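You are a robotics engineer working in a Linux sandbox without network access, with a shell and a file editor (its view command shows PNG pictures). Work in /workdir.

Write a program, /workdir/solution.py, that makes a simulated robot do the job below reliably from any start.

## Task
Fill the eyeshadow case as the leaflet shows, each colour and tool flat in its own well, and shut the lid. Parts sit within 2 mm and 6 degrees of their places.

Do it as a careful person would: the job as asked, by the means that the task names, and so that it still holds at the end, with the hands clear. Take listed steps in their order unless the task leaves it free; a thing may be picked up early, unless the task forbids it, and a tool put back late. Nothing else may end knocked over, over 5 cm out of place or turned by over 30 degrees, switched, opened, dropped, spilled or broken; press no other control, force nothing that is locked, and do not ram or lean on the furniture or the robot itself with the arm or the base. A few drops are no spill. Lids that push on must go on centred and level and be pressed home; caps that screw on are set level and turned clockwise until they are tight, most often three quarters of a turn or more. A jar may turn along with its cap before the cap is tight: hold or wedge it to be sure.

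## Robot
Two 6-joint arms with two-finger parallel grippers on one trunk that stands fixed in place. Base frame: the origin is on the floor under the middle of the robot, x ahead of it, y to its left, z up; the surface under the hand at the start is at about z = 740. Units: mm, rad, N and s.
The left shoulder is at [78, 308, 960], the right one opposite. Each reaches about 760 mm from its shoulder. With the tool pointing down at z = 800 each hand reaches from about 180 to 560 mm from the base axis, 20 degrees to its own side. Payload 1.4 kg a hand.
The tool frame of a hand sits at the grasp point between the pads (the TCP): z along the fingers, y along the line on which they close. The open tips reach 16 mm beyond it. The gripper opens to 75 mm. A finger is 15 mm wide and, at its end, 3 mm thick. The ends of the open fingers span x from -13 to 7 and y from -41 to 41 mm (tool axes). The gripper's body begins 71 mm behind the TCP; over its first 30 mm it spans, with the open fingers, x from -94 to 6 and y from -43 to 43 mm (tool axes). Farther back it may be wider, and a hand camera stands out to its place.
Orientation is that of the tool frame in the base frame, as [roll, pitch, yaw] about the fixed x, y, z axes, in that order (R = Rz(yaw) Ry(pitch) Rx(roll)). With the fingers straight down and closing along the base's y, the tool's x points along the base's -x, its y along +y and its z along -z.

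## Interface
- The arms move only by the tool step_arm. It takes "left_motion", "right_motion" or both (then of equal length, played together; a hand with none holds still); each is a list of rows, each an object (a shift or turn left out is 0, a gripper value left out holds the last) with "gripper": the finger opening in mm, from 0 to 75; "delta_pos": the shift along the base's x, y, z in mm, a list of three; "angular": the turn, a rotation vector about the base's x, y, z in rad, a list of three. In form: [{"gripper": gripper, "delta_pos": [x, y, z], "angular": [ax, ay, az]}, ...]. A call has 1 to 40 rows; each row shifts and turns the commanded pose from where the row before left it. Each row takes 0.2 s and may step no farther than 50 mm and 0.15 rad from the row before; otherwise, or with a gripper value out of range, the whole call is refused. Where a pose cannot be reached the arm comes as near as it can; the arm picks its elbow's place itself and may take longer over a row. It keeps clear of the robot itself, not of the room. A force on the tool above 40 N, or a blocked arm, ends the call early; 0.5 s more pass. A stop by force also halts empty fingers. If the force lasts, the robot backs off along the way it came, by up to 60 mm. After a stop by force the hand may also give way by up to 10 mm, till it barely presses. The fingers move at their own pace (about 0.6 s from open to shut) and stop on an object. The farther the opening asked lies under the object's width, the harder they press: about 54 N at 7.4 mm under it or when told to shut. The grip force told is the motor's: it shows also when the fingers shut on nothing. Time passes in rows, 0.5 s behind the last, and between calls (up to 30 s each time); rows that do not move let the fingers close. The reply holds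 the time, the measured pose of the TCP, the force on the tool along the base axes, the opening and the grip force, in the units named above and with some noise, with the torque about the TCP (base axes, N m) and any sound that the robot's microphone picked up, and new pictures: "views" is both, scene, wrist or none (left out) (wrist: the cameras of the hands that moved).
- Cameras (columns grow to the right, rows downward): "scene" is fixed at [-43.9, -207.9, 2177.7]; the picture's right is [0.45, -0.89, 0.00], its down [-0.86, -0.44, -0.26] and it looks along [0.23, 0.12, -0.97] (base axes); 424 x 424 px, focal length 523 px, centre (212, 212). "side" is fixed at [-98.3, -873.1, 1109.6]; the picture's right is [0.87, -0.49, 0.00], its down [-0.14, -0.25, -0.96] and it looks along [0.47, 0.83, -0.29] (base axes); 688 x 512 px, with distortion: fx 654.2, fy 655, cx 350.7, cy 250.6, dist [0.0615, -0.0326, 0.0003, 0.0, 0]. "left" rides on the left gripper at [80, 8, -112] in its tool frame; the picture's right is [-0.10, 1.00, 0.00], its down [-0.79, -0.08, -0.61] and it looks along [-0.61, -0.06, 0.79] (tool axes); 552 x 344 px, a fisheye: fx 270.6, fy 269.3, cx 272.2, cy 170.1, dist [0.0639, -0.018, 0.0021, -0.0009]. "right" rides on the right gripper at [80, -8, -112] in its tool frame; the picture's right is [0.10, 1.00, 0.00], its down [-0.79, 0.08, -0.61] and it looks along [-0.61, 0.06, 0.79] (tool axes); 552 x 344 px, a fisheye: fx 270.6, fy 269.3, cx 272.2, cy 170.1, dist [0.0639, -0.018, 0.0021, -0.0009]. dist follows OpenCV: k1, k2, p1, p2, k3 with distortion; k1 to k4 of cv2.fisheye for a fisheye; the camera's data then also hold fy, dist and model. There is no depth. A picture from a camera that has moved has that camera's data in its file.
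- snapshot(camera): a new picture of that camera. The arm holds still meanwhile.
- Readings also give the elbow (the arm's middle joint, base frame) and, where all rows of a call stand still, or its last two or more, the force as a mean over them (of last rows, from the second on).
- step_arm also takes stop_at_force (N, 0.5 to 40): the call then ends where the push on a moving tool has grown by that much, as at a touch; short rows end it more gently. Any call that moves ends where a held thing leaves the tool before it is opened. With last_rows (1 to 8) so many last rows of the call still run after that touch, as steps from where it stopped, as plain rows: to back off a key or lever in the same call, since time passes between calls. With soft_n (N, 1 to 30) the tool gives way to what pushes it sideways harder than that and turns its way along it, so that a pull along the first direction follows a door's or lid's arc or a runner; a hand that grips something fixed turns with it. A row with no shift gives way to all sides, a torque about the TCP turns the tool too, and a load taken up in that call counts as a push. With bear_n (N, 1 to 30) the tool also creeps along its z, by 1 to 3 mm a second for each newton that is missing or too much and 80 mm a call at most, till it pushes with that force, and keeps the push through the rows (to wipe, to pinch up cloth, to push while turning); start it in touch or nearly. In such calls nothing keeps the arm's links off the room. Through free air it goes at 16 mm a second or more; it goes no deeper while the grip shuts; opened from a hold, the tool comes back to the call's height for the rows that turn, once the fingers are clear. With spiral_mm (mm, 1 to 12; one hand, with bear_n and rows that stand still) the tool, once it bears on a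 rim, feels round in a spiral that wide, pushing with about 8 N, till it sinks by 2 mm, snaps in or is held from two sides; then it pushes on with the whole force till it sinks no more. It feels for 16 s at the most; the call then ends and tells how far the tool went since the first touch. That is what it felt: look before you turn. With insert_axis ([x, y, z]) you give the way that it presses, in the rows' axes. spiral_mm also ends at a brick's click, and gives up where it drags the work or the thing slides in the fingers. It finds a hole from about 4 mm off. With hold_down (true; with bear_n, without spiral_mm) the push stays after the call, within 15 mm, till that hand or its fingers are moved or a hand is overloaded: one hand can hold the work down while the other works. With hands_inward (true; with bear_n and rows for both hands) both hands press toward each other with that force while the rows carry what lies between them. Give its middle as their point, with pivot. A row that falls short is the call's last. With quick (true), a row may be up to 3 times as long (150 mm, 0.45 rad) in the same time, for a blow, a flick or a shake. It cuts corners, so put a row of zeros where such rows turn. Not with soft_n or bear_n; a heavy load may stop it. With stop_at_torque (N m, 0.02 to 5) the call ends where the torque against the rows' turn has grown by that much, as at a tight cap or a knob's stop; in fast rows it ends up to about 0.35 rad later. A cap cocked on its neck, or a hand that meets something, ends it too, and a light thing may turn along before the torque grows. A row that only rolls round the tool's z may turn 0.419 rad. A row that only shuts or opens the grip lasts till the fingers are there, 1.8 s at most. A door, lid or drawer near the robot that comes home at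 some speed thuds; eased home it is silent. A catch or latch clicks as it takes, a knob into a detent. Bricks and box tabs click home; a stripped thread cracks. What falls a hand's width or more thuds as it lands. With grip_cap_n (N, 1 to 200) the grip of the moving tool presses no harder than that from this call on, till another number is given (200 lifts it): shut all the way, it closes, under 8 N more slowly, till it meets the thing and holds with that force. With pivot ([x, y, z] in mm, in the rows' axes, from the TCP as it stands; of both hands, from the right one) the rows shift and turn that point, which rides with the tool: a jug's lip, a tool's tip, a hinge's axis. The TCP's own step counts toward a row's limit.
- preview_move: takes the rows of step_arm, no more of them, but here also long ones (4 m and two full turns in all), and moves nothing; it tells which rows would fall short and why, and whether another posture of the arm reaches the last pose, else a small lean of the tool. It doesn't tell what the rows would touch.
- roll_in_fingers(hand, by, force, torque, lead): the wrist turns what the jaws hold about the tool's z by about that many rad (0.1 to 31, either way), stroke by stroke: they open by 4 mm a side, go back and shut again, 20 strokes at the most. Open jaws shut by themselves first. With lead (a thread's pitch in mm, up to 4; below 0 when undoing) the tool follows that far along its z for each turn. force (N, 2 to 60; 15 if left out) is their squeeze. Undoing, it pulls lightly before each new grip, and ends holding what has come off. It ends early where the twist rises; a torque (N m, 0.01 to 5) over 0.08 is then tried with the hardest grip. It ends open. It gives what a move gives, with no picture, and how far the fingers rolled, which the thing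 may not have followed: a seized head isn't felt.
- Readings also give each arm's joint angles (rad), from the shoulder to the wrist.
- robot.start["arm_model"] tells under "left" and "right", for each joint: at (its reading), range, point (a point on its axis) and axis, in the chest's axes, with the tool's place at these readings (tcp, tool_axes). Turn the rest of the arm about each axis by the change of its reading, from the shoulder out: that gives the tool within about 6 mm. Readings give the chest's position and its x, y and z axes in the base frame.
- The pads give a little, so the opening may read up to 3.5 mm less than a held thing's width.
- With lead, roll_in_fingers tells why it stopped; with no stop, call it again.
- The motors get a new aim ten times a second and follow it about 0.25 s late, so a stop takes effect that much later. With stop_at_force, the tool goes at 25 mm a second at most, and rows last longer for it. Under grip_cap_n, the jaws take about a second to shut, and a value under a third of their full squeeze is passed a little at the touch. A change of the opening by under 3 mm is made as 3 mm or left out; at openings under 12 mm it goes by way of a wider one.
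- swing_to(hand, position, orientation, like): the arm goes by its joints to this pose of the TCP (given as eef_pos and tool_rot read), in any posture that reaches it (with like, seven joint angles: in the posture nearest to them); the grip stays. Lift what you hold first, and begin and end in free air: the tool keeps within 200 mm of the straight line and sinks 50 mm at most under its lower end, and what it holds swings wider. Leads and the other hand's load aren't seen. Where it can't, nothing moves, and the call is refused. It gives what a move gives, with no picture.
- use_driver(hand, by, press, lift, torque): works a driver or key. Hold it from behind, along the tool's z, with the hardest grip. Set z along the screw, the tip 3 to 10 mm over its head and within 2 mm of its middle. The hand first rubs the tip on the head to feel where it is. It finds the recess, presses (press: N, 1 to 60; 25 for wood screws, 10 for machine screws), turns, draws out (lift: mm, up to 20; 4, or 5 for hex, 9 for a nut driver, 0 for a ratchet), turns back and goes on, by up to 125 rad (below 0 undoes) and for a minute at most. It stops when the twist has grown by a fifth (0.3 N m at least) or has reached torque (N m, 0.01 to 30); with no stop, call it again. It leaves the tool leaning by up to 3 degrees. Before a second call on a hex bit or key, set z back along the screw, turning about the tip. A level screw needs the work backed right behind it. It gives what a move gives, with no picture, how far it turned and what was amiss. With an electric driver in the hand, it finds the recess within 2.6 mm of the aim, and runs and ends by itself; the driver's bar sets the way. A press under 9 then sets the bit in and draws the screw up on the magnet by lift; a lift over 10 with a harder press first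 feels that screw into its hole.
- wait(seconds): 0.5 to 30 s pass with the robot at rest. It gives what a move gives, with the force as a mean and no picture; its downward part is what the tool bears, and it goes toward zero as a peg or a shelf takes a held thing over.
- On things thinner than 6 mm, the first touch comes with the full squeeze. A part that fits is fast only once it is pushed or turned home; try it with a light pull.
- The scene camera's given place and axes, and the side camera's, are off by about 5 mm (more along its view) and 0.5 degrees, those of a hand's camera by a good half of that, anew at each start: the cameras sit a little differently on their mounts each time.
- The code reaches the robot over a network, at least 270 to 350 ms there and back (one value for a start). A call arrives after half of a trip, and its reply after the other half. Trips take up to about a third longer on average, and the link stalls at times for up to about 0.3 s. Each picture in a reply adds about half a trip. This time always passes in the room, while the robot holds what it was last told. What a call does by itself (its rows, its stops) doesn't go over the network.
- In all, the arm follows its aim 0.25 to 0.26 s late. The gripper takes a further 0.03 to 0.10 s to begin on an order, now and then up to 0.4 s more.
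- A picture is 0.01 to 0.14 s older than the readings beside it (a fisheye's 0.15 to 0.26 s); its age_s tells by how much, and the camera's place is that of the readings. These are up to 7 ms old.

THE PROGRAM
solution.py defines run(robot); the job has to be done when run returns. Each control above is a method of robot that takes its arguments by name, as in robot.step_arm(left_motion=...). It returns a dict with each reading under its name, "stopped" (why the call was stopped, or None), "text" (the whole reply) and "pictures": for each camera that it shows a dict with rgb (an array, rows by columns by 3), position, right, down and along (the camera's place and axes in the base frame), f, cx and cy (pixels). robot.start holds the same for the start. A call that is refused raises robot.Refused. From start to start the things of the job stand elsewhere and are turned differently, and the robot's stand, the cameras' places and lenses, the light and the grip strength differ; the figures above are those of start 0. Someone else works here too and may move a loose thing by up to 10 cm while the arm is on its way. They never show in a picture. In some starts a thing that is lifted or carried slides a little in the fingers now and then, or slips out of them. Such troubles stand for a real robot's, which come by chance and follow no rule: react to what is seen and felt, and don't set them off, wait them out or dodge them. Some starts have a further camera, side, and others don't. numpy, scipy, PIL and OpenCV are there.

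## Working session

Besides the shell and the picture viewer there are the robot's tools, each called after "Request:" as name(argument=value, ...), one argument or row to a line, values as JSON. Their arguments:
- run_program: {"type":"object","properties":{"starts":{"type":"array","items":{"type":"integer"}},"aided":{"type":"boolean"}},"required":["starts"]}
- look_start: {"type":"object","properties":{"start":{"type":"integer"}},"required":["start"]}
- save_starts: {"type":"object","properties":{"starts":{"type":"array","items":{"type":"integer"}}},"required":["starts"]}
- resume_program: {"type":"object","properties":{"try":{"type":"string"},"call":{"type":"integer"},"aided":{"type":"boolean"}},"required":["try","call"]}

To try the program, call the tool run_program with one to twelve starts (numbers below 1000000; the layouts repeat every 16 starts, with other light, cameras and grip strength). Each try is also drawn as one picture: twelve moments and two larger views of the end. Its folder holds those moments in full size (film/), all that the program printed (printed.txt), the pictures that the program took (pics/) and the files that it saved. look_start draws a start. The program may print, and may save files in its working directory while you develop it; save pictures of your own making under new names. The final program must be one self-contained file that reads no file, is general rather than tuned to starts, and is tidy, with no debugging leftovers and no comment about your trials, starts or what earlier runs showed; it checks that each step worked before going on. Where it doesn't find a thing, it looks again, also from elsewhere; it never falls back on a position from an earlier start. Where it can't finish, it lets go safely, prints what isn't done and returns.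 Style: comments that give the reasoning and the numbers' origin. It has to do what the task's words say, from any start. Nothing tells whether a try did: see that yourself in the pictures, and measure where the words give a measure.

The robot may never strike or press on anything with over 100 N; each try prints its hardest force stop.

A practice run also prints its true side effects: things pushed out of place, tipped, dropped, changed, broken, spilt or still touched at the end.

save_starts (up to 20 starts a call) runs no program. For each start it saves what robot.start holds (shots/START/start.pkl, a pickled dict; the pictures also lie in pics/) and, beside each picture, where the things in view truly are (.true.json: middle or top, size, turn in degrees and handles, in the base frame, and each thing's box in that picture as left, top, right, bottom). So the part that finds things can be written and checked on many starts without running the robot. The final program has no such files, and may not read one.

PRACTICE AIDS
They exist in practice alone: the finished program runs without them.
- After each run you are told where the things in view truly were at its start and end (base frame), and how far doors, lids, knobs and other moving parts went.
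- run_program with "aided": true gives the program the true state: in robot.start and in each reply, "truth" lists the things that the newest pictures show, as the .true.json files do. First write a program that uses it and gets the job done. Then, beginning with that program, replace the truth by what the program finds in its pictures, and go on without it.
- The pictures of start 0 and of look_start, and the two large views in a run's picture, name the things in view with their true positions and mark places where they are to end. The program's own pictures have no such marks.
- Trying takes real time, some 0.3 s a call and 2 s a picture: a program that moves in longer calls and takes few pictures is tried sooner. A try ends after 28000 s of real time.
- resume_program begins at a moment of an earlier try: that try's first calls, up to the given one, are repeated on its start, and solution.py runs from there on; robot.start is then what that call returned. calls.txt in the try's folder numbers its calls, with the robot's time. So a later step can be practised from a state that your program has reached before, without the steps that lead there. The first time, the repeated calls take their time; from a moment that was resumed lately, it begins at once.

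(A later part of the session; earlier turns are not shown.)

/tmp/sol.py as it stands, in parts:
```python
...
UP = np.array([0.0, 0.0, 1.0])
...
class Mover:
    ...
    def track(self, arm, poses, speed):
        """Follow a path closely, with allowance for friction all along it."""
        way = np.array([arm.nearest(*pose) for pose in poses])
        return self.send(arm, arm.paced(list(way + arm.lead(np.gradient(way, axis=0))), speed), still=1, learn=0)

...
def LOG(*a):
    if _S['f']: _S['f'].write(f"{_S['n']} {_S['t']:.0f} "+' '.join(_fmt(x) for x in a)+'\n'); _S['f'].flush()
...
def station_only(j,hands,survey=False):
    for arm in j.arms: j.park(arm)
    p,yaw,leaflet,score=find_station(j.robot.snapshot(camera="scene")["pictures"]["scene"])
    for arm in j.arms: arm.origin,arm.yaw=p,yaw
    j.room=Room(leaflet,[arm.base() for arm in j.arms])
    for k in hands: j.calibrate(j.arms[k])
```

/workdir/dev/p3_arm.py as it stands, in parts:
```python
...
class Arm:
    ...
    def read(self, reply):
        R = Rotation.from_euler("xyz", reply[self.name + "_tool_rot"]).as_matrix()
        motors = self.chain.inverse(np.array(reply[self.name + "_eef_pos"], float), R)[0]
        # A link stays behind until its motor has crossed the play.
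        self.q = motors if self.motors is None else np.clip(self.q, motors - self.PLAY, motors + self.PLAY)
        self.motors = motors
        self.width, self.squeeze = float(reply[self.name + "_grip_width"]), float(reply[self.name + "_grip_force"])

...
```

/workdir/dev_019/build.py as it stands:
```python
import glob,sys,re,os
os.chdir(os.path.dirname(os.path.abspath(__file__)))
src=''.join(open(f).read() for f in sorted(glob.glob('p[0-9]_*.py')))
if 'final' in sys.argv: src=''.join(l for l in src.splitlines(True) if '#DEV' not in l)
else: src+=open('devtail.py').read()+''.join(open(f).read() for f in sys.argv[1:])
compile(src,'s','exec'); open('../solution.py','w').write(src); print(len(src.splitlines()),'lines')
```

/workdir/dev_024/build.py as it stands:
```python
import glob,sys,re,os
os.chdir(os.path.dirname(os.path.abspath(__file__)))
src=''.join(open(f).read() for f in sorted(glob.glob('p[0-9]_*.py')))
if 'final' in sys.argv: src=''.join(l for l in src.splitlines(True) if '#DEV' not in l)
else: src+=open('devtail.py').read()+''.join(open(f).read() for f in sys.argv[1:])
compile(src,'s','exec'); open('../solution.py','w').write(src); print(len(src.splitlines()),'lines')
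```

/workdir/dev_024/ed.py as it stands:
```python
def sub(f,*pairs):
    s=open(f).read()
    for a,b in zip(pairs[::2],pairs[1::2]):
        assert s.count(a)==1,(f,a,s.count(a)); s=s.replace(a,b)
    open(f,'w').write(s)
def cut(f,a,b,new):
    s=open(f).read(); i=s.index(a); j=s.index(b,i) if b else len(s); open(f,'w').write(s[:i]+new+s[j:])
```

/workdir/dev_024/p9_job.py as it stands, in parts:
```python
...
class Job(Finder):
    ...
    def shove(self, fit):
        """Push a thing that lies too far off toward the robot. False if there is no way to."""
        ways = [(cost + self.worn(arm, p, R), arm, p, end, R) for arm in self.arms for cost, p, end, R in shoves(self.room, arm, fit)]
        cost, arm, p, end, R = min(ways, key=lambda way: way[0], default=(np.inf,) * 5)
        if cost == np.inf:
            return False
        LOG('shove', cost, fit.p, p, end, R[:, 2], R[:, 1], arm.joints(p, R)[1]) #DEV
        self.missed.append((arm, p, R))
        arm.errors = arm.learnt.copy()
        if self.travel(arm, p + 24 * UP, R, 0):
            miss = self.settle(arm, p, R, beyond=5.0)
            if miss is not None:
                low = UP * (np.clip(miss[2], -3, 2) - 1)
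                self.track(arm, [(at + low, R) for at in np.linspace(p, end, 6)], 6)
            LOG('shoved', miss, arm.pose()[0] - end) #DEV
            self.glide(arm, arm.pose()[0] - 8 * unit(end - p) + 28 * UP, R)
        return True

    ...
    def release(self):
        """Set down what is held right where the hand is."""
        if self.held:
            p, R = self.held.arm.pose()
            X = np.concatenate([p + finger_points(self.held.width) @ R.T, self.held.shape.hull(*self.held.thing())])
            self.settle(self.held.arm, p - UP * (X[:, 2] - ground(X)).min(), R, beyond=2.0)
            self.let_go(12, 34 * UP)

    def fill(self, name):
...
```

```bash
cd /workdir; tail -n +10 runs/026_start106/log.txt | cut -c1-230
```

```text
31 91 note ((purple 253 315 -11 0 2.1))
31 91 found [253.12 314.79 -10.64]
31 91 way [260.82 307.94  -7.07] [249.93 309.48  -7.07]
31 91 AIR speed 12
32 103   q [  86. 1413.  571.  290. 1530. 1447.] robot [  87. 1410.  578.  286. 1531. 1449.] aim [  90. 1429.  571.  276. 1540. 1457.] pose [262.71 308.46  55.98] F [-2.  0.  1.]
33 106   q [  90. 1482.  514.  264. 1534. 1454.] robot [  91. 1484.  513.  267. 1534. 1454.] aim [  93. 1483.  545.  241. 1543. 1460.] pose [266.12 306.22  37.31] F [ 5.  0. -0.]
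33 106   settle [ 5.49 -0.93  9.39] [ -1.48 -14.49  48.73  -9.82   1.72  -1.28] [  3.   1.  31. -23.  10.   5.] [ 0.  1. -1. -1.  0.  0.]
34 108   q [  90. 1481.  516.  263. 1534. 1455.] robot [  91. 1484.  513.  267. 1534. 1454.] aim [  93. 1483.  545.  241. 1543. 1460.] pose [266.02 306.11  37.11] F [4. 0. 1.]
35 110   q [  85. 1376.  809.  134. 1531. 1453.] robot [  86. 1375.  812.  133. 1532. 1454.] aim [  84. 1349.  780.  130. 1532. 1450.] pose [240.87 308.03   8.46] F [-5.  0. -1.]
36 111   q [  85. 1375.  797.  134. 1532. 1453.] robot [  86. 1375.  799.  133. 1532. 1454.] aim [  84. 1349.  780.  130. 1532. 1450.] pose [243.75 307.81  13.63] F [-4.  0. -1.]
37 112   q [  85. 1375.  799.  131. 1531. 1453.] robot [  86. 1375.  799.  133. 1532. 1454.] aim [  84. 1349.  780.  130. 1532. 1450.] pose [243.92 307.8   13.95] F [-3. -1. -2.]
38 113   q [  85. 1375.  798.  132. 1531. 1453.] robot [  86. 1375.  799.  133. 1532. 1454.] aim [  84. 1349.  780.  130. 1532. 1450.] pose [244.02 307.83  14.25] F [-3. -0. -2.]
38 113 AIR speed 6
39 115   q [  85. 1428.  558.  294. 1532. 1451.] robot [  86. 1429.  559.  293. 1532. 1452.] aim [  83. 1425.  570.  292. 1538. 1448.] pose [262.17 306.44  50.05] F [ 9. -0. -1.]
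40 118   q [  88. 1472.  530.  250. 1535. 1453.] robot [  89. 1471.  534.  250. 1536. 1454.] aim [  92. 1477.  544.  237. 1543. 1458.] pose [266.75 306.19  39.83] F [-1.  0.  0.]
40 118   settle [ 6.12 -0.86 11.9 ] [-1.62 -4.79 32.7   4.61  0.98 -1.26] [  3.   4.  14. -12.   9.   5.] [ 0.  1. -1. -1.  0.  0.]
41 119   q [  88. 1471.  533.  248. 1535. 1453.] robot [  89. 1471.  534.  250. 1536. 1454.] aim [  92. 1477.  544.  237. 1543. 1458.] pose [266.65 306.2   39.73] F [-0.  0.  1.]
42 122   q [  86. 1377.  764.  144. 1534. 1454.] robot [  87. 1377.  763.  147. 1534. 1454.] aim [  84. 1352.  774.  136. 1532. 1450.] pose [249.65 307.5   24.61] F [ 7. -1. -2.]
43 123   q [  86. 1377.  764.  144. 1534. 1454.] robot [  87. 1377.  763.  147. 1534. 1454.] aim [  84. 1352.  774.  136. 1532. 1450.] pose [249.65 307.5   24.71] F [ 6.  0. -2.]
44 124   q [  86. 1377.  764.  144. 1534. 1454.] robot [  87. 1377.  763.  147. 1534. 1454.] aim [  84. 1352.  774.  136. 1532. 1450.] pose [249.65 307.5   24.71] F [ 6. -0. -3.]
45 125   q [  86. 1377.  764.  144. 1534. 1454.] robot [  87. 1377.  763.  147. 1534. 1454.] aim [  84. 1352.  774.  136. 1532. 1450.] pose [249.65 307.5   24.81] F [ 6.  0. -3.]
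45 125 AIR speed 3
46 127   q [  85. 1437.  548.  292. 1534. 1452.] robot [  86. 1438.  546.  295. 1536. 1452.] aim [  83. 1423.  571.  292. 1536. 1449.] pose [262.85 306.49  48.2 ] F [10. -0.  0.]
47 130   q [  89. 1456.  546.  250. 1534. 1448.] robot [  89. 1459.  541.  253. 1534. 1449.] aim [  92. 1473.  547.  237. 1544. 1457.] pose [266.31 306.23  44.3 ] F [-1.  1.  1.]
47 130   settle [ 5.68 -0.89 16.37] [-1.62 11.66 17.11  3.98  0.96  1.84] [  3.  17.   2. -13.  10.   9.] [ 0.  1. -1. -1.  0.  0.]
48 131   q [  89. 1456.  546.  250. 1534. 1448.] robot [  89. 1459.  541.  253. 1534. 1449.] aim [  92. 1473.  547.  237. 1544. 1457.] pose [266.31 306.23  44.2 ] F [-1.  0.  1.]
49 136   q [  86. 1368.  780.  134. 1533. 1448.] robot [  86. 1368.  782.  134. 1534. 1449.] aim [  84. 1349.  780.  133. 1535. 1451.] pose [249.03 307.55  25.89] F [ 6. -1. -2.]
50 137   q [  86. 1368.  780.  134. 1533. 1448.] robot [  86. 1368.  782.  134. 1534. 1449.] aim [  84. 1349.  780.  133. 1535. 1451.] pose [249.03 307.55  25.89] F [ 6. -1. -1.]
51 138   q [  86. 1368.  780.  135. 1533. 1448.] robot [  86. 1367.  782.  134. 1534. 1449.] aim [  84. 1349.  780.  133. 1535. 1451.] pose [249.03 307.55  25.99] F [ 6. -1. -2.]
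52 139   q [  86. 1368.  780.  135. 1533. 1448.] robot [  86. 1367.  782.  134. 1534. 1449.] aim [  84. 1349.  780.  133. 1535. 1451.] pose [249.03 307.55  25.99] F [ 6. -1. -2.]
52 139 REAL
53 141   q [  84. 1532.  491.  288. 1535. 1450.] robot [  86. 1534.  487.  291. 1534. 1450.] aim [  83. 1506.  533.  251. 1537. 1456.] pose [258.27 307.34   7.9 ] F [ 9.  0. -2.]
54 142   q [  85. 1531.  499.  284. 1536. 1450.] robot [  86. 1534.  496.  286. 1534. 1450.] aim [  83. 1506.  533.  251. 1537. 1456.] pose [257.28 307.53   5.25] F [ 8. -2. -2.]
54 142 not still [-1.    0.19 -2.65]
55 143   q [  85. 1530.  502.  283. 1536. 1450.] robot [  86. 1534.  496.  286. 1534. 1450.] aim [  83. 1506.  533.  251. 1537. 1456.] pose [257.18 307.54   5.14] F [ 7. -1. -2.]
56 147   q [  89. 1620.  391.  256. 1536. 1450.] robot [  89. 1623.  387.  260. 1536. 1450.] aim [  91. 1617.  420.  255. 1545. 1460.] pose [264.84 306.99  -4.74] F [ 5. -1. -0.]
56 147   settle [ 4.12 -0.35  2.34] [ -1.05 -39.63  79.02 -22.68  -0.46   1.84] [ 2. -3. 29. -1.  8. 10.] [ 0.  1. -1.  0.  0.  0.]
57 148   q [  89. 1623.  391.  251. 1535. 1450.] robot [  89. 1623.  393.  250. 1536. 1450.] aim [  91. 1617.  420.  255. 1545. 1460.] pose [265.3  306.96  -4.92] F [ 6. -1.  0.]
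57 148     aim [  91. 1615.  422.  254. 1544. 1459.] [260.47 305.82 -14.2 ]
57 148     aim [  90. 1610.  428.  251. 1543. 1458.] [260.91 306.04 -12.32]
57 148     aim [  89. 1600.  439.  245. 1541. 1457.] [261.6  306.41  -9.19]
57 148     aim [  88. 1589.  451.  238. 1539. 1456.] [262.41 306.86  -5.42]
57 148     aim [  87. 1578.  464.  231. 1537. 1454.] [263.17 307.31  -1.65]
57 148     aim [  86. 1566.  476.  224. 1535. 1452.] [263.89 307.77   2.13]
57 148     aim [  85. 1555.  490.  217. 1533. 1451.] [264.33 308.16   5.18]
57 148     aim [  85. 1546.  509.  207. 1533. 1451.] [263.71 308.25   5.17]
57 148     aim [  85. 1537.  528.  197. 1533. 1451.] [263.04 308.34   5.16]
57 148     aim [  85. 1528.  548.  187. 1533. 1451.] [262.32 308.44   5.16]
57 148     aim [  85. 1519.  567.  177. 1533. 1451.] [261.56 308.54   5.15]
57 148     aim [  85. 1509.  586.  167. 1533. 1451.] [260.75 308.66   5.15]
57 148     aim [  84. 1500.  605.  157. 1533. 1451.] [259.9  308.77   5.14]
57 148     aim [  84. 1491.  624.  147. 1533. 1451.] [258.99 308.9    5.13]
57 148     aim [  84. 1482.  644.  137. 1533. 1451.] [258.05 309.03   5.12]
57 148     aim [  84. 1473.  663.  127. 1533. 1450.] [257.05 309.17   5.11]
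57 148     aim [  84. 1464.  682.  117. 1532. 1450.] [256.01 309.32   5.1 ]
57 148     aim [  84. 1455.  701.  107. 1532. 1450.] [254.92 309.47   5.09]
57 148     aim [  84. 1447.  717.   98. 1532. 1450.] [253.97 309.6    5.08]
57 148     aim [  84. 1442.  727.   93. 1532. 1450.] [253.39 309.68   5.08]
57 148     aim [  84. 1441.  730.   92. 1532. 1450.] [253.19 309.71   5.08]
58 153   q [  85. 1434.  752.   78. 1533. 1451.] robot [  86. 1435.  752.   79. 1534. 1450.] aim [  84. 1443.  726.   94. 1532. 1450.] pose [251.19 308.02   3.  ] F [-9.  0.  1.]
59 154   q [  85. 1434.  753.   75. 1533. 1451.] robot [  86. 1435.  750.   79. 1534. 1450.] aim [  84. 1443.  726.   94. 1532. 1450.] pose [251.35 307.99   3.21] F [-9.  0.  1.]
60 155   q [  85. 1434.  752.   76. 1533. 1451.] robot [  86. 1435.  750.   79. 1534. 1450.] aim [  84. 1443.  726.   94. 1532. 1450.] pose [251.45 307.98   3.42] F [-8.  0.  1.]
61 158   q [  89. 1471.  601.  226. 1537. 1456.] robot [  89. 1470.  604.  227. 1538. 1456.] aim [  90. 1451.  590.  249. 1540. 1459.] pose [256.52 307.76  14.48] F [ 5. -0. -2.]
62 159   q [  89. 1470.  601.  227. 1537. 1456.] robot [  89. 1470.  604.  227. 1538. 1456.] aim [  90. 1451.  590.  249. 1540. 1459.] pose [256.52 307.76  14.58] F [ 3. -0. -3.]
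62 159 END cpu 32.08
```

```bash
cd /workdir/dev && cat > /tmp/e.py <<'EOF'
from ed import *
sub('p9_job.py','''                low = UP * (np.clip(miss[2], -3, 2) - 1)
                self.track(arm, [(at + low, R) for at in np.linspace(p, end, 6)], 6)
''','''                # At a long reach the arm's height scatters by a centimetre; aiming that much too low presses with 1 N.
                self.track(arm, [(at - 11 * UP, R) for at in np.linspace(p, end - miss * [1, 1, 0], 6)], 4)
''')
EOF
python3 -c "exec(open('/tmp/e.py').read())"
cat > e_far.py <<'EOF'
CAP=700
def experiment(robot):
    j=Job(robot); station_only(j,[0]); arm=j.arms[0]; j.arms=[arm]
    for name in ('yellow','purple'):
        try: j.fill(name); LOG('DONE',name)
        except Stuck as why: LOG('FAILED',name,why); j.release()
EOF
python3 build.py e_far.py
```

```text
2362 lines
```

Request:
run_program(
  starts=[106,90,10,26,42,58],
  aided=true,
)

```text
start 106: the program ran to its end; ended at 392 s after 116 calls; force stops 0; side effects: none; picture: runs/027_start106/film.png
truly, at the start (base frame, mm): white eyeshadow pan middle [374.0, 237.0, 751.0], turned 88.0 degrees; yellow eyeshadow pan middle [691.0, 83.0, 756.0], turned -31.0 degrees; orange eyeshadow pan middle [370.0, 61.0, 753.0], turned -93.0 degrees; red eyeshadow pan middle [533.0, 239.0, 751.0], turned 92.0 degrees; pink eyeshadow pan middle [370.0, 189.0, 754.0], turned -90.0 degrees; purple eyeshadow pan middle [746.0, 201.0, 745.0], turned -125.0 degrees; green eyeshadow pan middle [510.0, 124.0, 756.0], turned -103.0 degrees; teal eyeshadow pan middle [562.0, 95.0, 756.0], turned 41.0 degrees; blue eyeshadow pan middle [460.0, 114.0, 756.0], turned 95.0 degrees; grey eyeshadow pan middle [620.0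, 95.0, 756.0], turned -91.0 degrees; brown eyeshadow pan middle [453.0, 241.0, 750.0], turned 104.0 degrees; black eyeshadow pan middle [353.0, 111.0, 744.0], turned 82.0 degrees; deep pearl pan middle [464.0, -513.0, 744.0], turned 0.0 degrees; deep champagne pan middle [580.0, -432.0, 756.0], turned 168.0 degrees; deep rose pan middle [389.0, -381.0, 756.0], turned -101.0 degrees; deep bronze pan middle [517.0, -329.0, 756.0], turned 16.0 degrees
truly, at the end (base frame, mm): white eyeshadow pan middle [374.0, 237.0, 751.0], turned 89.0 degrees; yellow eyeshadow pan middle [502.0, -47.0, 760.0], turned -32.0 degrees; orange eyeshadow pan middle [370.0, 61.0, 753.0], turned -93.0 degrees; red eyeshadow pan middle [533.0, 239.0, 751.0], turned 92.0 degrees; pink eyeshadow pan middle [370.0, 189.0, 754.0], turned -90.0 degrees; purple eyeshadow pan middle [760.0, 226.0, 745.0], turned -142.0 degrees; green eyeshadow pan middle [510.0, 124.0, 756.0], turned -103.0 degrees; teal eyeshadow pan middle [562.0, 95.0, 756.0], turned 41.0 degrees; blue eyeshadow pan middle [460.0, 114.0, 756.0], turned 95.0 degrees; grey eyeshadow pan middle [620.0, 95.0, 756.0], turned -91.0 degrees; brown eyeshadow pan middle [453.0, 241.0, 750.0], turned 104.0 degrees; black eyeshadow pan middle [353.0, 111.0, 744.0], turned 82.0 degrees; deep pearl pan middle [464.0, -513.0, 744.0], turned 0.0 degrees; deep champagne pan middle [580.0, -432.0, 756.0], turned 168.0 degrees; deep rose pan middle [389.0, -381.0, 756.0], turned -102.0 degrees; deep bronze pan middle [517.0, -329.0, 756.0], turned 16.0 degrees

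start 90: the program ran to its end; ended at 702 s after 219 calls; force stops 0; side effects: palette board is still touched; picture: runs/027_start90/film.png
truly, at the start (base frame, mm): white eyeshadow pan middle [374.0, 237.0, 751.0], turned 88.0 degrees; yellow eyeshadow pan middle [691.0, 83.0, 756.0], turned -31.0 degrees; orange eyeshadow pan middle [370.0, 61.0, 753.0], turned -93.0 degrees; red eyeshadow pan middle [533.0, 239.0, 751.0], turned 92.0 degrees; pink eyeshadow pan middle [370.0, 189.0, 754.0], turned -90.0 degrees; purple eyeshadow pan middle [746.0, 201.0, 745.0], turned -125.0 degrees; green eyeshadow pan middle [510.0, 124.0, 756.0], turned -103.0 degrees; teal eyeshadow pan middle [562.0, 95.0, 756.0], turned 41.0 degrees; blue eyeshadow pan middle [460.0, 114.0, 756.0], turned 95.0 degrees; grey eyeshadow pan middle [620.0, 95.0, 756.0], turned -91.0 degrees; brown eyeshadow pan middle [453.0, 241.0, 750.0], turned 104.0 degrees; black eyeshadow pan middle [353.0, 111.0, 744.0], turned 82.0 degrees; deep pearl pan middle [464.0, -513.0, 744.0], turned 0.0 degrees; deep champagne pan middle [580.0, -432.0, 756.0], turned 168.0 degrees; deep rose pan middle [389.0, -381.0, 756.0], turned -101.0 degrees; deep bronze pan middle [517.0, -329.0, 756.0], turned 16.0 degrees
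truly, at the end (base frame, mm): white eyeshadow pan middle [374.0, 237.0, 751.0], turned 89.0 degrees; yellow eyeshadow pan middle [502.0, -47.0, 760.0], turned -52.0 degrees; orange eyeshadow pan middle [370.0, 61.0, 753.0], turned -93.0 degrees; red eyeshadow pan middle [533.0, 239.0, 751.0], turned 92.0 degrees; pink eyeshadow pan middle [370.0, 189.0, 754.0], turned -90.0 degrees; purple eyeshadow pan middle [638.0, 181.0, 757.0], turned 154.0 degrees; green eyeshadow pan middle [510.0, 124.0, 757.0], turned -103.0 degrees; teal eyeshadow pan middle [579.0, 177.0, 757.0], turned 25.0 degrees; blue eyeshadow pan middle [460.0, 114.0, 757.0], turned 95.0 degrees; grey eyeshadow pan middle [620.0, 95.0, 757.0], turned -91.0 degrees; brown eyeshadow pan middle [453.0, 241.0, 750.0], turned 104.0 degrees; black eyeshadow pan middle [353.0, 111.0, 744.0], turned 82.0 degrees; deep pearl pan middle [464.0, -513.0, 744.0], turned 0.0 degrees; deep champagne pan middle [580.0, -432.0, 756.0], turned 168.0 degrees; deep rose pan middle [389.0, -381.0, 756.0], turned -102.0 degrees; deep bronze pan middle [517.0, -329.0, 756.0], turned 16.0 degrees
cap

start 10: the program ran to its end; ended at 323 s after 98 calls; force stops 0; side effects: none; picture: runs/027_start10/film.png
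truly, at the start (base frame, mm): white eyeshadow pan middle [374.0, 237.0, 751.0], turned 88.0 degrees; yellow eyeshadow pan middle [691.0, 83.0, 756.0], turned -31.0 degrees; orange eyeshadow pan middle [370.0, 61.0, 753.0], turned -93.0 degrees; red eyeshadow pan middle [533.0, 239.0, 751.0], turned 92.0 degrees; pink eyeshadow pan middle [370.0, 189.0, 754.0], turned -90.0 degrees; purple eyeshadow pan middle [746.0, 201.0, 745.0], turned -125.0 degrees; green eyeshadow pan middle [510.0, 124.0, 756.0], turned -103.0 degrees; teal eyeshadow pan middle [562.0, 95.0, 756.0], turned 41.0 degrees; blue eyeshadow pan middle [460.0, 114.0, 756.0], turned 95.0 degrees; grey eyeshadow pan middle [620.0, 95.0, 756.0], turned -91.0 degrees; brown eyeshadow pan middle [453.0, 241.0, 750.0], turned 104.0 degrees; black eyeshadow pan middle [353.0, 111.0, 744.0], turned 82.0 degrees; deep pearl pan middle [464.0, -513.0, 744.0], turned 0.0 degrees; deep champagne pan middle [580.0, -432.0, 756.0], turned 168.0 degrees; deep rose pan middle [389.0, -381.0, 756.0], turned -101.0 degrees; deep bronze pan middle [517.0, -329.0, 756.0], turned 16.0 degrees
truly, at the end (base frame, mm): white eyeshadow pan middle [374.0, 237.0, 751.0], turned 89.0 degrees; yellow eyeshadow pan middle [502.0, -47.0, 760.0], turned -34.0 degrees; orange eyeshadow pan middle [370.0, 61.0, 753.0], turned -93.0 degrees; red eyeshadow pan middle [533.0, 239.0, 751.0], turned 92.0 degrees; pink eyeshadow pan middle [370.0, 189.0, 754.0], turned -90.0 degrees; purple eyeshadow pan middle [746.0, 200.0, 745.0], turned -125.0 degrees; green eyeshadow pan middle [510.0, 124.0, 756.0], turned -103.0 degrees; teal eyeshadow pan middle [562.0, 95.0, 756.0], turned 41.0 degrees; blue eyeshadow pan middle [460.0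, 114.0, 756.0], turned 95.0 degrees; grey eyeshadow pan middle [620.0, 95.0, 756.0], turned -91.0 degrees; brown eyeshadow pan middle [453.0, 241.0, 750.0], turned 104.0 degrees; black eyeshadow pan middle [353.0, 111.0, 744.0], turned 82.0 degrees; deep pearl pan middle [464.0, -513.0, 744.0], turned 0.0 degrees; deep champagne pan middle [580.0, -432.0, 756.0], turned 168.0 degrees; deep rose pan middle [389.0, -381.0, 756.0], turned -102.0 degrees; deep bronze pan middle [517.0, -329.0, 756.0], turned 16.0 degrees

start 26: the program ran to its end; ended at 630 s after 210 calls; force stops 0; side effects: none; picture: runs/027_start26/film.png
truly, at the start (base frame, mm): white eyeshadow pan middle [374.0, 237.0, 751.0], turned 88.0 degrees; yellow eyeshadow pan middle [691.0, 83.0, 756.0], turned -31.0 degrees; orange eyeshadow pan middle [370.0, 61.0, 753.0], turned -93.0 degrees; red eyeshadow pan middle [533.0, 239.0, 751.0], turned 92.0 degrees; pink eyeshadow pan middle [370.0, 189.0, 754.0], turned -90.0 degrees; purple eyeshadow pan middle [746.0, 201.0, 745.0], turned -125.0 degrees; green eyeshadow pan middle [510.0, 124.0, 756.0], turned -103.0 degrees; teal eyeshadow pan middle [562.0, 95.0, 756.0], turned 41.0 degrees; blue eyeshadow pan middle [460.0, 114.0, 756.0], turned 95.0 degrees; grey eyeshadow pan middle [620.0, 95.0, 756.0], turned -91.0 degrees; brown eyeshadow pan middle [453.0, 241.0, 750.0], turned 104.0 degrees; black eyeshadow pan middle [353.0, 111.0, 744.0], turned 82.0 degrees; deep pearl pan middle [464.0, -513.0, 744.0], turned 0.0 degrees; deep champagne pan middle [580.0, -432.0, 756.0], turned 168.0 degrees; deep rose pan middle [389.0, -381.0, 756.0], turned -101.0 degrees; deep bronze pan middle [517.0, -329.0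, 756.0], turned 16.0 degrees
truly, at the end (base frame, mm): white eyeshadow pan middle [374.0, 237.0, 751.0], turned 89.0 degrees; yellow eyeshadow pan middle [502.0, -47.0, 760.0], turned -32.0 degrees; orange eyeshadow pan middle [370.0, 61.0, 753.0], turned -93.0 degrees; red eyeshadow pan middle [533.0, 239.0, 751.0], turned 92.0 degrees; pink eyeshadow pan middle [370.0, 189.0, 754.0], turned -90.0 degrees; purple eyeshadow pan middle [591.0, 185.0, 756.0], turned -164.0 degrees; green eyeshadow pan middle [465.0, 159.0, 756.0], turned -105.0 degrees; teal eyeshadow pan middle [562.0, 95.0, 756.0], turned 41.0 degrees; blue eyeshadow pan middle [460.0, 114.0, 756.0], turned 95.0 degrees; grey eyeshadow pan middle [620.0, 95.0, 756.0], turned -91.0 degrees; brown eyeshadow pan middle [453.0, 241.0, 750.0], turned 104.0 degrees; black eyeshadow pan middle [353.0, 111.0, 744.0], turned 82.0 degrees; deep pearl pan middle [464.0, -513.0, 744.0], turned 0.0 degrees; deep champagne pan middle [580.0, -432.0, 756.0], turned 168.0 degrees; deep rose pan middle [389.0, -381.0, 756.0], turned -102.0 degrees; deep bronze pan middle [517.0, -329.0, 756.0], turned 16.0 degrees

start 42: the program ran to its end; ended at 660 s after 231 calls; force stops 0; side effects: none; picture: runs/027_start42/film.png
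truly, at the start (base frame, mm): white eyeshadow pan middle [374.0, 237.0, 751.0], turned 88.0 degrees; yellow eyeshadow pan middle [691.0, 83.0, 756.0], turned -31.0 degrees; orange eyeshadow pan middle [370.0, 61.0, 753.0], turned -93.0 degrees; red eyeshadow pan middle [533.0, 239.0, 751.0], turned 92.0 degrees; pink eyeshadow pan middle [370.0, 189.0, 754.0], turned -90.0 degrees; purple eyeshadow pan middle [746.0, 201.0, 745.0], turned -125.0 degrees; green eyeshadow pan middle [510.0, 124.0, 756.0], turned -103.0 degrees; teal eyeshadow pan middle [562.0, 95.0, 756.0], turned 41.0 degrees; blue eyeshadow pan middle [460.0, 114.0, 756.0], turned 95.0 degrees; grey eyeshadow pan middle [620.0, 95.0, 756.0], turned -91.0 degrees; brown eyeshadow pan middle [453.0, 241.0, 750.0], turned 104.0 degrees; black eyeshadow pan middle [353.0, 111.0, 744.0], turned 82.0 degrees; deep pearl pan middle [464.0, -513.0, 744.0], turned 0.0 degrees; deep champagne pan middle [580.0, -432.0, 756.0], turned 168.0 degrees; deep rose pan middle [389.0, -381.0, 756.0], turned -101.0 degrees; deep bronze pan middle [517.0, -329.0, 756.0], turned 16.0 degrees
truly, at the end (base frame, mm): white eyeshadow pan middle [374.0, 237.0, 751.0], turned 89.0 degrees; yellow eyeshadow pan middle [502.0, -47.0, 760.0], turned -31.0 degrees; orange eyeshadow pan middle [370.0, 61.0, 753.0], turned -93.0 degrees; red eyeshadow pan middle [533.0, 239.0, 751.0], turned 92.0 degrees; pink eyeshadow pan middle [370.0, 189.0, 754.0], turned -90.0 degrees; purple eyeshadow pan middle [534.0, 182.0, 756.0], turned 175.0 degrees; green eyeshadow pan middle [510.0, 124.0, 756.0], turned -103.0 degrees; teal eyeshadow pan middle [562.0, 95.0, 756.0], turned 41.0 degrees; blue eyeshadow pan middle [460.0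, 114.0, 756.0], turned 95.0 degrees; grey eyeshadow pan middle [620.0, 95.0, 756.0], turned -91.0 degrees; brown eyeshadow pan middle [453.0, 241.0, 750.0], turned 104.0 degrees; black eyeshadow pan middle [353.0, 111.0, 744.0], turned 82.0 degrees; deep pearl pan middle [464.0, -513.0, 744.0], turned 0.0 degrees; deep champagne pan middle [580.0, -432.0, 756.0], turned 168.0 degrees; deep rose pan middle [389.0, -381.0, 756.0], turned -102.0 degrees; deep bronze pan middle [517.0, -329.0, 756.0], turned 16.0 degrees

start 58: the program ran to its end; ended at 496 s after 144 calls; force stops 0; side effects: none; picture: runs/027_start58/film.png
truly, at the start (base frame, mm): white eyeshadow pan middle [374.0, 237.0, 751.0], turned 88.0 degrees; yellow eyeshadow pan middle [691.0, 83.0, 756.0], turned -31.0 degrees; orange eyeshadow pan middle [370.0, 61.0, 753.0], turned -93.0 degrees; red eyeshadow pan middle [533.0, 239.0, 751.0], turned 92.0 degrees; pink eyeshadow pan middle [370.0, 189.0, 754.0], turned -90.0 degrees; purple eyeshadow pan middle [746.0, 201.0, 745.0], turned -125.0 degrees; green eyeshadow pan middle [510.0, 124.0, 756.0], turned -103.0 degrees; teal eyeshadow pan middle [562.0, 95.0, 756.0], turned 41.0 degrees; blue eyeshadow pan middle [460.0, 114.0, 756.0], turned 95.0 degrees; grey eyeshadow pan middle [620.0, 95.0, 756.0], turned -91.0 degrees; brown eyeshadow pan middle [453.0, 241.0, 750.0], turned 104.0 degrees; black eyeshadow pan middle [353.0, 111.0, 744.0], turned 82.0 degrees; deep pearl pan middle [464.0, -513.0, 744.0], turned 0.0 degrees; deep champagne pan middle [580.0, -432.0, 756.0], turned 168.0 degrees; deep rose pan middle [389.0, -381.0, 756.0], turned -101.0 degrees; deep bronze pan middle [517.0, -329.0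, 756.0], turned 16.0 degrees
truly, at the end (base frame, mm): white eyeshadow pan middle [374.0, 237.0, 751.0], turned 89.0 degrees; yellow eyeshadow pan middle [502.0, -47.0, 760.0], turned -54.0 degrees; orange eyeshadow pan middle [370.0, 61.0, 753.0], turned -93.0 degrees; red eyeshadow pan middle [533.0, 239.0, 751.0], turned 92.0 degrees; pink eyeshadow pan middle [370.0, 189.0, 754.0], turned -90.0 degrees; purple eyeshadow pan middle [762.0, 224.0, 745.0], turned -151.0 degrees; green eyeshadow pan middle [510.0, 124.0, 756.0], turned -103.0 degrees; teal eyeshadow pan middle [562.0, 95.0, 756.0], turned 41.0 degrees; blue eyeshadow pan middle [460.0, 114.0, 756.0], turned 95.0 degrees; grey eyeshadow pan middle [620.0, 95.0, 756.0], turned -91.0 degrees; brown eyeshadow pan middle [453.0, 241.0, 750.0], turned 104.0 degrees; black eyeshadow pan middle [353.0, 111.0, 744.0], turned 82.0 degrees; deep pearl pan middle [464.0, -513.0, 744.0], turned 0.0 degrees; deep champagne pan middle [580.0, -432.0, 756.0], turned 168.0 degrees; deep rose pan middle [389.0, -381.0, 756.0], turned -102.0 degrees; deep bronze pan middle [517.0, -329.0, 756.0], turned 16.0 degrees
```

```bash
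cd /workdir; for s in 106 10 58 26; do echo == $s; awk '/DONE yellow/{f=1} f' runs/027_start$s/log.txt | grep -v "note\|not still\|trim\|  settle" | cut -c1-200 | head -60; done
```

```text
== 106
80 245 DONE yellow
83 251 found purple [254.32 314.73 -10.65] [-0. -0.  1.] -19.60 True 2.05
83 251 plan purple inf None False
83 251 plan purple inf None False
83 251 shove 12.72 [254.32 314.73 -10.65] [262.01 307.88  -7.07] [251.12 309.42  -7.07] [ 0.79 -0.11 -0.6 ] [-0.6   0.08 -0.8 ] 2.54
86 273 shoved [ 5.1  -1.45  2.26] [ 0.95 -1.54 10.76]
89 282 found purple [251.58 314.18 -10.62] [-0. -0.  1.] -19.60 True 1.69
89 282 plan purple inf None False
89 282 plan purple inf None False
89 282 shove 13.36 [251.58 314.18 -10.62] [260.88 318.61  -7.07] [254.94 319.46  -7.07] [ 0.79 -0.11 -0.6 ] [ 0.6  -0.09  0.8 ] 5.23
92 302 shoved [ 1.58 -0.28  3.74] [ 4.66 -0.48  4.41]
97 311 found purple [255.33 312.79 -10.59] [ 0. -0.  1.] -19.60 True 2.21
97 311 plan purple inf None False
97 311 plan purple inf None False
97 311 shove 17.19 [255.33 312.79 -10.59] [264.56 304.94  -7.5 ] [253.67 306.51  -7.5 ] [ 0.81 -0.12 -0.57] [-0.57  0.08 -0.82] 3.61
100 336 shoved [ 1.28 -2.35 -5.63] [ 3.33 -0.96  3.51]
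103 344 found purple [250.71 314.13 -10.69] [ 0. -0.  1.] -19.60 True 1.64
103 344 plan purple inf None False
103 344 plan purple inf None False
103 344 shove 0.12 [250.71 314.13 -10.69] [251.04 288.97  -5.29] [236.16 374.69  -5.29] [ 0.81 -0.12 -0.57] [0.56 0.42 0.71] 2.51
106 366 shoved [ 1.91  1.38 -5.25] [  2.02 -13.82  -3.76]
116 391 found purple [265.66 340.11 -10.62] [ 0. -0.  1.] -19.60 True 1.64
116 391 plan purple inf None False
116 391 plan purple inf None False
116 391 FAILED purple no hand can take the purple
116 391 END cpu 85.28
== 10
86 279 DONE yellow
88 284 found purple [254.   316.04 -10.62] [-0. -0.  1.] -19.60 True 1.90
88 284 plan purple inf None False
88 284 plan purple inf None False
88 284 shove 12.27 [254.   316.04 -10.62] [261.71 309.19  -7.07] [250.81 310.72  -7.07] [ 0.79 -0.11 -0.6 ] [-0.6   0.08 -0.8 ] 3.26
92 306 shoved [ -6.74   0.52 -25.21] [16.07 -1.89 20.35]
98 323 found purple [257.8  313.28 -10.61] [0. 0. 1.] -19.60 True 2.18
98 323 plan purple inf None False
98 323 plan purple inf None False
98 323 FAILED purple no hand can take the purple
98 323 END cpu 71.55
== 58
105 326 DONE yellow
108 332 found purple [254.26 314.69 -10.57] [-0. -0.  1.] -19.60 True 2.15
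108 332 plan purple inf None False
108 332 plan purple inf None False
108 332 shove 12.70 [254.26 314.69 -10.57] [261.96 307.84  -7.07] [251.07 309.37  -7.07] [ 0.79 -0.11 -0.6 ] [-0.6   0.08 -0.8 ] 2.37
111 355 shoved [ 5.63 -0.9   1.51] [-3.14 -0.97  4.13]
114 367 found purple [255.55 311.95 -10.6 ] [ 0. -0.  1.] -19.60 True 2.09
114 367 plan purple inf None False
114 367 plan purple inf None False
114 367 shove 15.63 [255.55 311.95 -10.6 ] [266.62 316.86  -7.5 ] [255.74 318.44  -7.5 ] [ 0.81 -0.12 -0.57] [ 0.57 -0.08  0.82] 3.04
117 386 shoved [ 2.64 -3.89  1.48] [0.74 0.34 4.04]
121 395 found purple [251.41 314.04 -10.6 ] [-0.  0.  1.] -19.60 True 1.52
121 395 plan purple inf None False
121 395 plan purple inf None False
121 395 shove 15.30 [251.41 314.04 -10.6 ] [259.1  307.18  -7.07] [253.16 308.02  -7.07] [ 0.79 -0.11 -0.6 ] [-0.6   0.08 -0.8 ] 5.08
124 414 shoved [ 0.39 -2.92  3.04] [5.06 0.9  5.79]
127 426 found purple [253.9  311.92 -10.59] [0. 0. 1.] -19.60 True 2.09
127 426 plan purple inf None False
127 426 plan purple inf None False
127 426 shove 14.79 [253.9  311.92 -10.59] [263.21 316.34  -7.07] [252.32 317.92  -7.07] [ 0.79 -0.11 -0.6 ] [ 0.6  -0.09  0.8 ] 2.32
130 445 shoved [ 3.75 -3.45  2.22] [ 2.45  0.89 10.56]
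134 454 found purple [250.4  313.84 -10.61] [-0. -0.  1.] -19.60 True 1.50
134 454 plan purple inf None False
134 454 plan purple inf None False
134 454 shove 0.10 [250.4  313.84 -10.61] [250.74 288.68  -5.29] [235.84 374.4   -5.29] [ 0.81 -0.12 -0.57] [0.56 0.42 0.71] 2.48
137 477 shoved [ 0.62 -0.44 -5.37] [ 3.   -8.44 -4.  ]
144 495 found purple [269.43 337.03 -10.62] [-0. -0.  1.] -19.60 True 2.11
144 495 plan purple inf None False
144 495 plan purple inf None False
144 495 FAILED purple no hand can take the purple
144 495 END cpu 99.85
== 26
80 239 DONE yellow
83 245 found purple [253.25 315.36 -10.62] [0. 0. 1.] -19.60 True 2.20
83 245 plan purple inf None False
83 245 plan purple inf None False
83 245 shove 12.48 [253.25 315.36 -10.62] [260.95 308.51  -7.07] [250.06 310.05  -7.07] [ 0.79 -0.11 -0.6 ] [-0.6   0.08 -0.8 ] 2.85
86 267 shoved [ -6.44  -0.49 -25.56] [15.73 -2.64 21.45]
90 276 found purple [251.14 314.04 -10.6 ] [0. 0. 1.] -19.60 True 1.62
90 276 plan purple inf None False
90 276 plan purple inf None False
90 276 shove 13.51 [251.14 314.04 -10.6 ] [260.45 318.48  -7.07] [254.51 319.33  -7.07] [ 0.79 -0.11 -0.6 ] [ 0.6  -0.09  0.8 ] 4.69
93 296 shoved [ 2.12 -0.67  3.24] [3.92 0.09 3.9 ]
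98 306 found purple [255.85 311.83 -10.59] [0. 0. 1.] -19.60 True 2.11
98 306 plan purple inf None False
98 306 plan purple inf None False
98 306 shove 19.09 [255.85 311.83 -10.59] [265.08 303.97  -7.5 ] [254.19 305.55  -7.5 ] [ 0.81 -0.12 -0.57] [-0.57  0.08 -0.82] 2.12
101 328 shoved [ 3.85 -3.93  0.99] [-1.8   1.78  2.91]
104 336 found purple [244.66 315.3  -10.56] [ 0. -0.  1.] -19.60 True 1.61
104 336 plan purple inf None False
104 336 plan purple inf None False
104 336 shove -2.80 [244.66 315.3  -10.56] [244.4  290.02  -4.99] [229.48 375.73  -4.99] [ 0.79 -0.11 -0.6 ] [0.59 0.4  0.7 ] 3.71
107 358 shoved [-0.92 -0.38 -4.8 ] [ 5.22 -3.83 -4.14]
115 380 found purple [262.58 371.76 -10.59] [0. 0. 1.] -19.60 True 2.18
115 380 plan purple inf None False
115 380 plan purple inf None False
115 380 shove -6.13 [262.58 371.76 -10.59] [274.07 363.87  -8.16] [203.2  368.13  -8.16] [ 0.85 -0.05 -0.53] [-0.53  0.03 -0.85] 5.13
119 409 shoved [ 1.66 -3.98 -0.13] [5.14 3.19 2.94]
127 430 found purple [209.32 378.5  -10.59] [0. 0. 1.] -19.60 True 1.20
127 430 plan purple 20.34 (left (0 50) 2.41) False
127 430 plan purple 20.22 (left (0 50) 2.29) False
129 436 sight [209.32 378.5  -10.59] [-1.77  3.52 -0.  ] [ 0.13 -0.01 -0.  ] 1.00 -0.28
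131 444 touch [ 3.18 -0.66 -3.4 ]
131 444 blind
132 445 blind
132 445 round it [3.32 0.39 0.  ]
133 448 round it [-1.16 -0.24 -0.21]
134 450 closed 25.50 40.80
135 451 not felt False
137 455 put down [107.   294.     4.58] [ 0.25 -0.05  0.97] 12.04
145 474 found purple [108.01 293.88   1.34] [ 0. -0.  1.] -7.60 True 1.30
145 474 plan purple 23.63 (left (0 27) 0.78) False
145 474 plan purple 23.63 (left (0 27) 0.78) False
147 481 sight [108.01 293.88   1.34] [-1.57  1.03 -0.  ] [-0.02  0.32 -0.  ] 1.00 -0.53
148 485 touch [-1.54 -1.55 -3.46]
148 485 sight [106.44 294.91   1.33] [ 2.71 -0.69  0.  ] [-0.03  0.29 -0.  ] 1.00 -0.29
149 486 sight [109.15 294.22   1.33] [-1.74 -1.97 -0.  ] [ 0.04  0.29 -0.  ] 0.90 -0.32
149 486 round it [-2.6   0.56  0.1 ]
150 489 round it [-0.42  0.55  0.19]
151 491 closed 25.50 41.40
152 492 held [-0.43 -0.11  9.6 ] [-0.46 -0.   -0.89] moved [ 1.54 -0.44  0.01] [0.24 0.44 0.  ] grow -0.16 0.89
154 496 put down [107.   294.     2.61] [-0. -0.  1.] 11.18
161 512 found purple [105.54 294.55   1.36] [ 0. -0.  1.] -7.60 True 1.71
161 512 plan purple 29.97 (left (0 33) 1.00) False
161 512 plan purple 29.97 (left (0 33) 1.00) False
163 519 sight [105.54 294.55   1.36] [-1.07  0.08 -0.  ] [-0.08  0.14  0.  ] 1.00 -0.43
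165 526 touch [ 4.1  -3.45 -1.44]
165 526 sight [104.47 294.63   1.35] [ 0.2   0.06 -0.  ] [-0.07  0.14  0.  ] 1.00 -0.42
166 527 blind
166 527 round it [ 2.64 -4.53 -0.1 ]
167 530 round it [-0.71 -1.27  0.11]
168 532 closed 25.50 41.60
```

```bash
cd /workdir && for s in 10 26; do echo == $s; awk '/DONE yellow/{f=1} f' runs/027_start$s/log.txt | cut -c1-300 | head -16; done; sed -n 86,96p runs/027_start10/calls.txt; cat dev/sv.py | head -40
```

```text
== 10
86 279 DONE yellow
88 284 note ((purple 254 316 -11 0 1.9))
88 284 found purple [254.   316.04 -10.62] [-0. -0.  1.] -19.60 True 1.90
88 284 plan purple inf None False
88 284 plan purple inf None False
88 284 shove 12.27 [254.   316.04 -10.62] [261.71 309.19  -7.07] [250.81 310.72  -7.07] [ 0.79 -0.11 -0.6 ] [-0.6   0.08 -0.8 ] 3.26
91 302   settle [ -6.74  -0.47 -25.21] [  0.3  -80.97  97.95 -61.34   1.71  -0.67] [  3. -36.  52. -42.   9.   4.] [ 0.  1. -1.  0.  0.  0.]
92 306 shoved [ -6.74   0.52 -25.21] [16.07 -1.89 20.35]
95 314 not still [ 1.75 -0.44  2.5 ]
96 316 note ()
98 323 note ((purple 258 313 -11 0 2.2))
98 323 found purple [257.8  313.28 -10.61] [0. 0. 1.] -19.60 True 2.18
98 323 plan purple inf None False
98 323 plan purple inf None False
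98 323 FAILED purple no hand can take the purple
98 323 END cpu 71.55
== 26
80 239 DONE yellow
83 245 note ((purple 253 315 -11 0 2.2))
83 245 found purple [253.25 315.36 -10.62] [0. 0. 1.] -19.60 True 2.20
83 245 plan purple inf None False
83 245 plan purple inf None False
83 245 shove 12.48 [253.25 315.36 -10.62] [260.95 308.51  -7.07] [250.06 310.05  -7.07] [ 0.79 -0.11 -0.6 ] [-0.6   0.08 -0.8 ] 2.85
85 263   settle [ -6.29  -1.44 -25.56] [ -1.26 -98.86 132.38 -75.55  -0.17   1.17] [  3. -56.  83. -56.   9.   7.] [ 0.  1. -1.  0.  0.  0.]
86 267 shoved [ -6.44  -0.49 -25.56] [15.73 -2.64 21.45]
89 275 not still [ 1.14 -1.    2.89]
90 276 note ((purple 251 314 -11 0 1.6))
90 276 found purple [251.14 314.04 -10.6 ] [0. 0. 1.] -19.60 True 1.62
90 276 plan purple inf None False
90 276 plan purple inf None False
90 276 shove 13.51 [251.14 314.04 -10.6 ] [260.45 318.48  -7.07] [254.51 319.33  -7.07] [ 0.79 -0.11 -0.6 ] [ 0.6  -0.09  0.8 ] 4.69
92 291   settle [ 2.19 -0.38  3.24] [  0.48  -9.68  29.13 -13.4    3.06  -0.8 ] [ 4. 21.  7. -9. 10.  8.] [ 0.  1. -1.  0.  0.  0.]
93 296 shoved [ 2.12 -0.67  3.24] [3.92 0.09 3.9 ]
86 279.3 s step_arm
87 283.3 s step_arm
88 284.4 s step_arm
89 297.0 s step_arm
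90 298.1 s swing_to
91 301.8 s step_arm
92 306.1 s step_arm
93 308.8 s step_arm
94 313.3 s step_arm
95 314.4 s step_arm
96 315.7 s step_arm
from lib import *
# sv.py run_start calls... [z=zoom] [c=x0,y0,x1,y1] [p=x,y,z marker]
run=sys.argv[1]; r,get,calls=loadrun(run); o=dict(a.split('=') for a in sys.argv[2:] if '=' in a); z=float(o.get('z',1)); x0,y0,x1,y1=map(int,o.get('c','0,0,552,344').split(',')); ims=[]
for c in [int(a) for a in sys.argv[2:] if '=' not in a]:
    c=min(k for k in calls if k>=c); a,v=get(c,False); im=gam(v.rgb,z)
    if 'p' in o: dots(im,v.pixel(np.array(list(map(float,o['p'].split(','))))+ROUND.edge[::2,0]),z)
    im=im[int(y0*z):int(y1*z),int(x0*z):int(x1*z)].copy(); cv2.putText(im,str(c),(4,14),0,.5,(255,0,0)); ims.append(im)
n=int(o.get('n',2)); ims+=[ims[0]*0]*(-len(ims)%n)
cv2.imwrite('/workdir/v/a.png',np.vstack([np.hstack(ims[k:k+n]) for k in range(0,len(ims),n)])[...,::-1])
```

View /workdir/runs/027_start10/film.png

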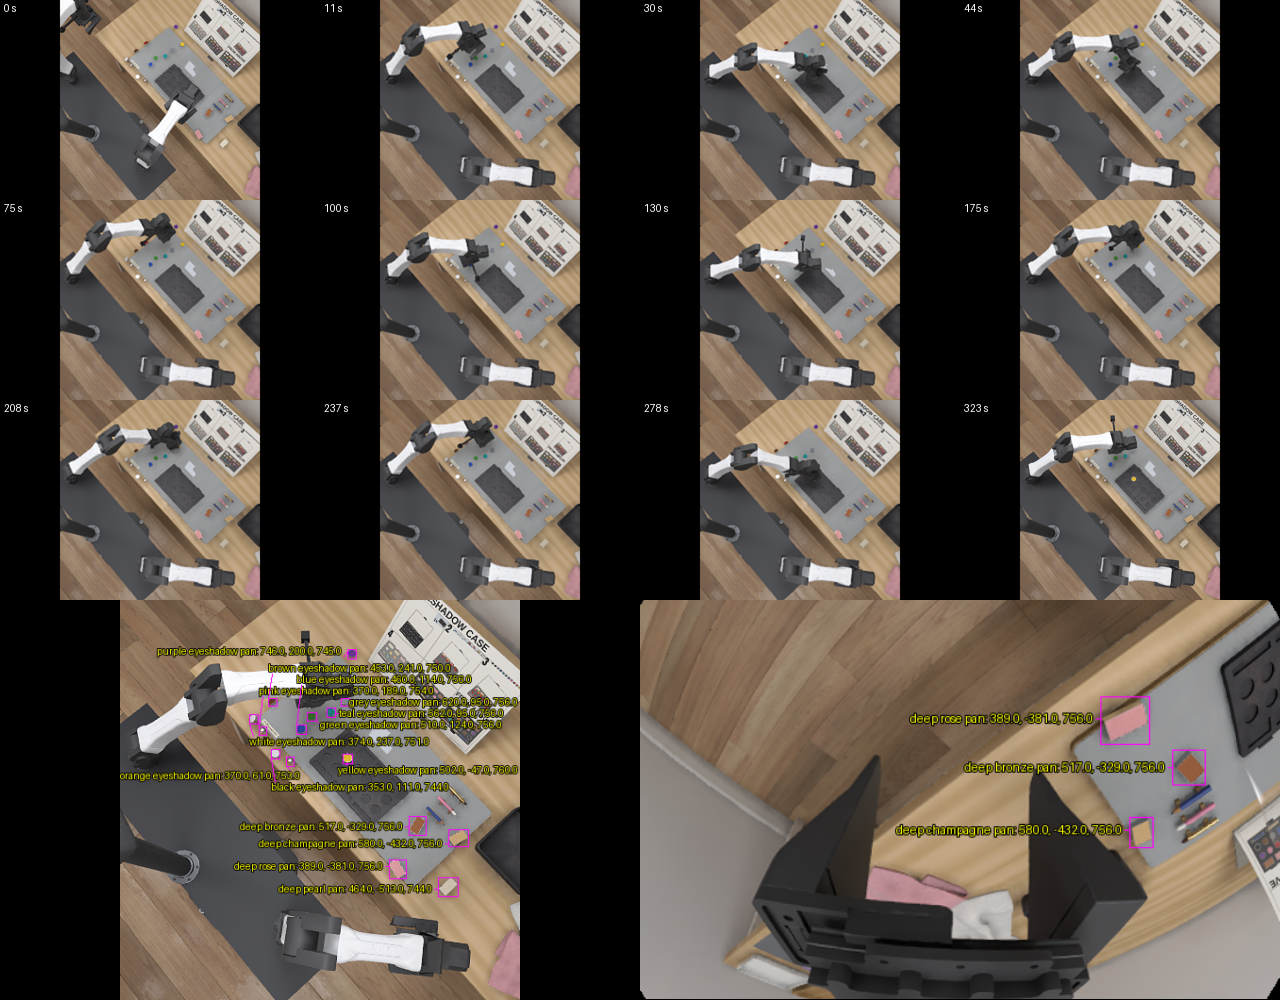

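```bash
cd /workdir && cat > solution.py <<'EOF'
import numpy as np
def run(robot):
    def show(tag,r):
        print(tag,r.get('time_s'),r.get('left_eef_pos'),r.get('left_tool_rot'),r.get('left_joint angles'),r.get('left_contact_force'),r.get('left_grip_width'))
    show('start',robot.start); print(robot.start['text'][-600:])
    for k in range(3):
        show('snap',robot.snapshot(camera='left'))
    for k in range(3):
        show('wait',robot.wait(seconds=0.5))
    show('snap',robot.snapshot(camera='left'))
    show('snap',robot.snapshot(camera='scene'))
EOF
```

```text
(no output)
```

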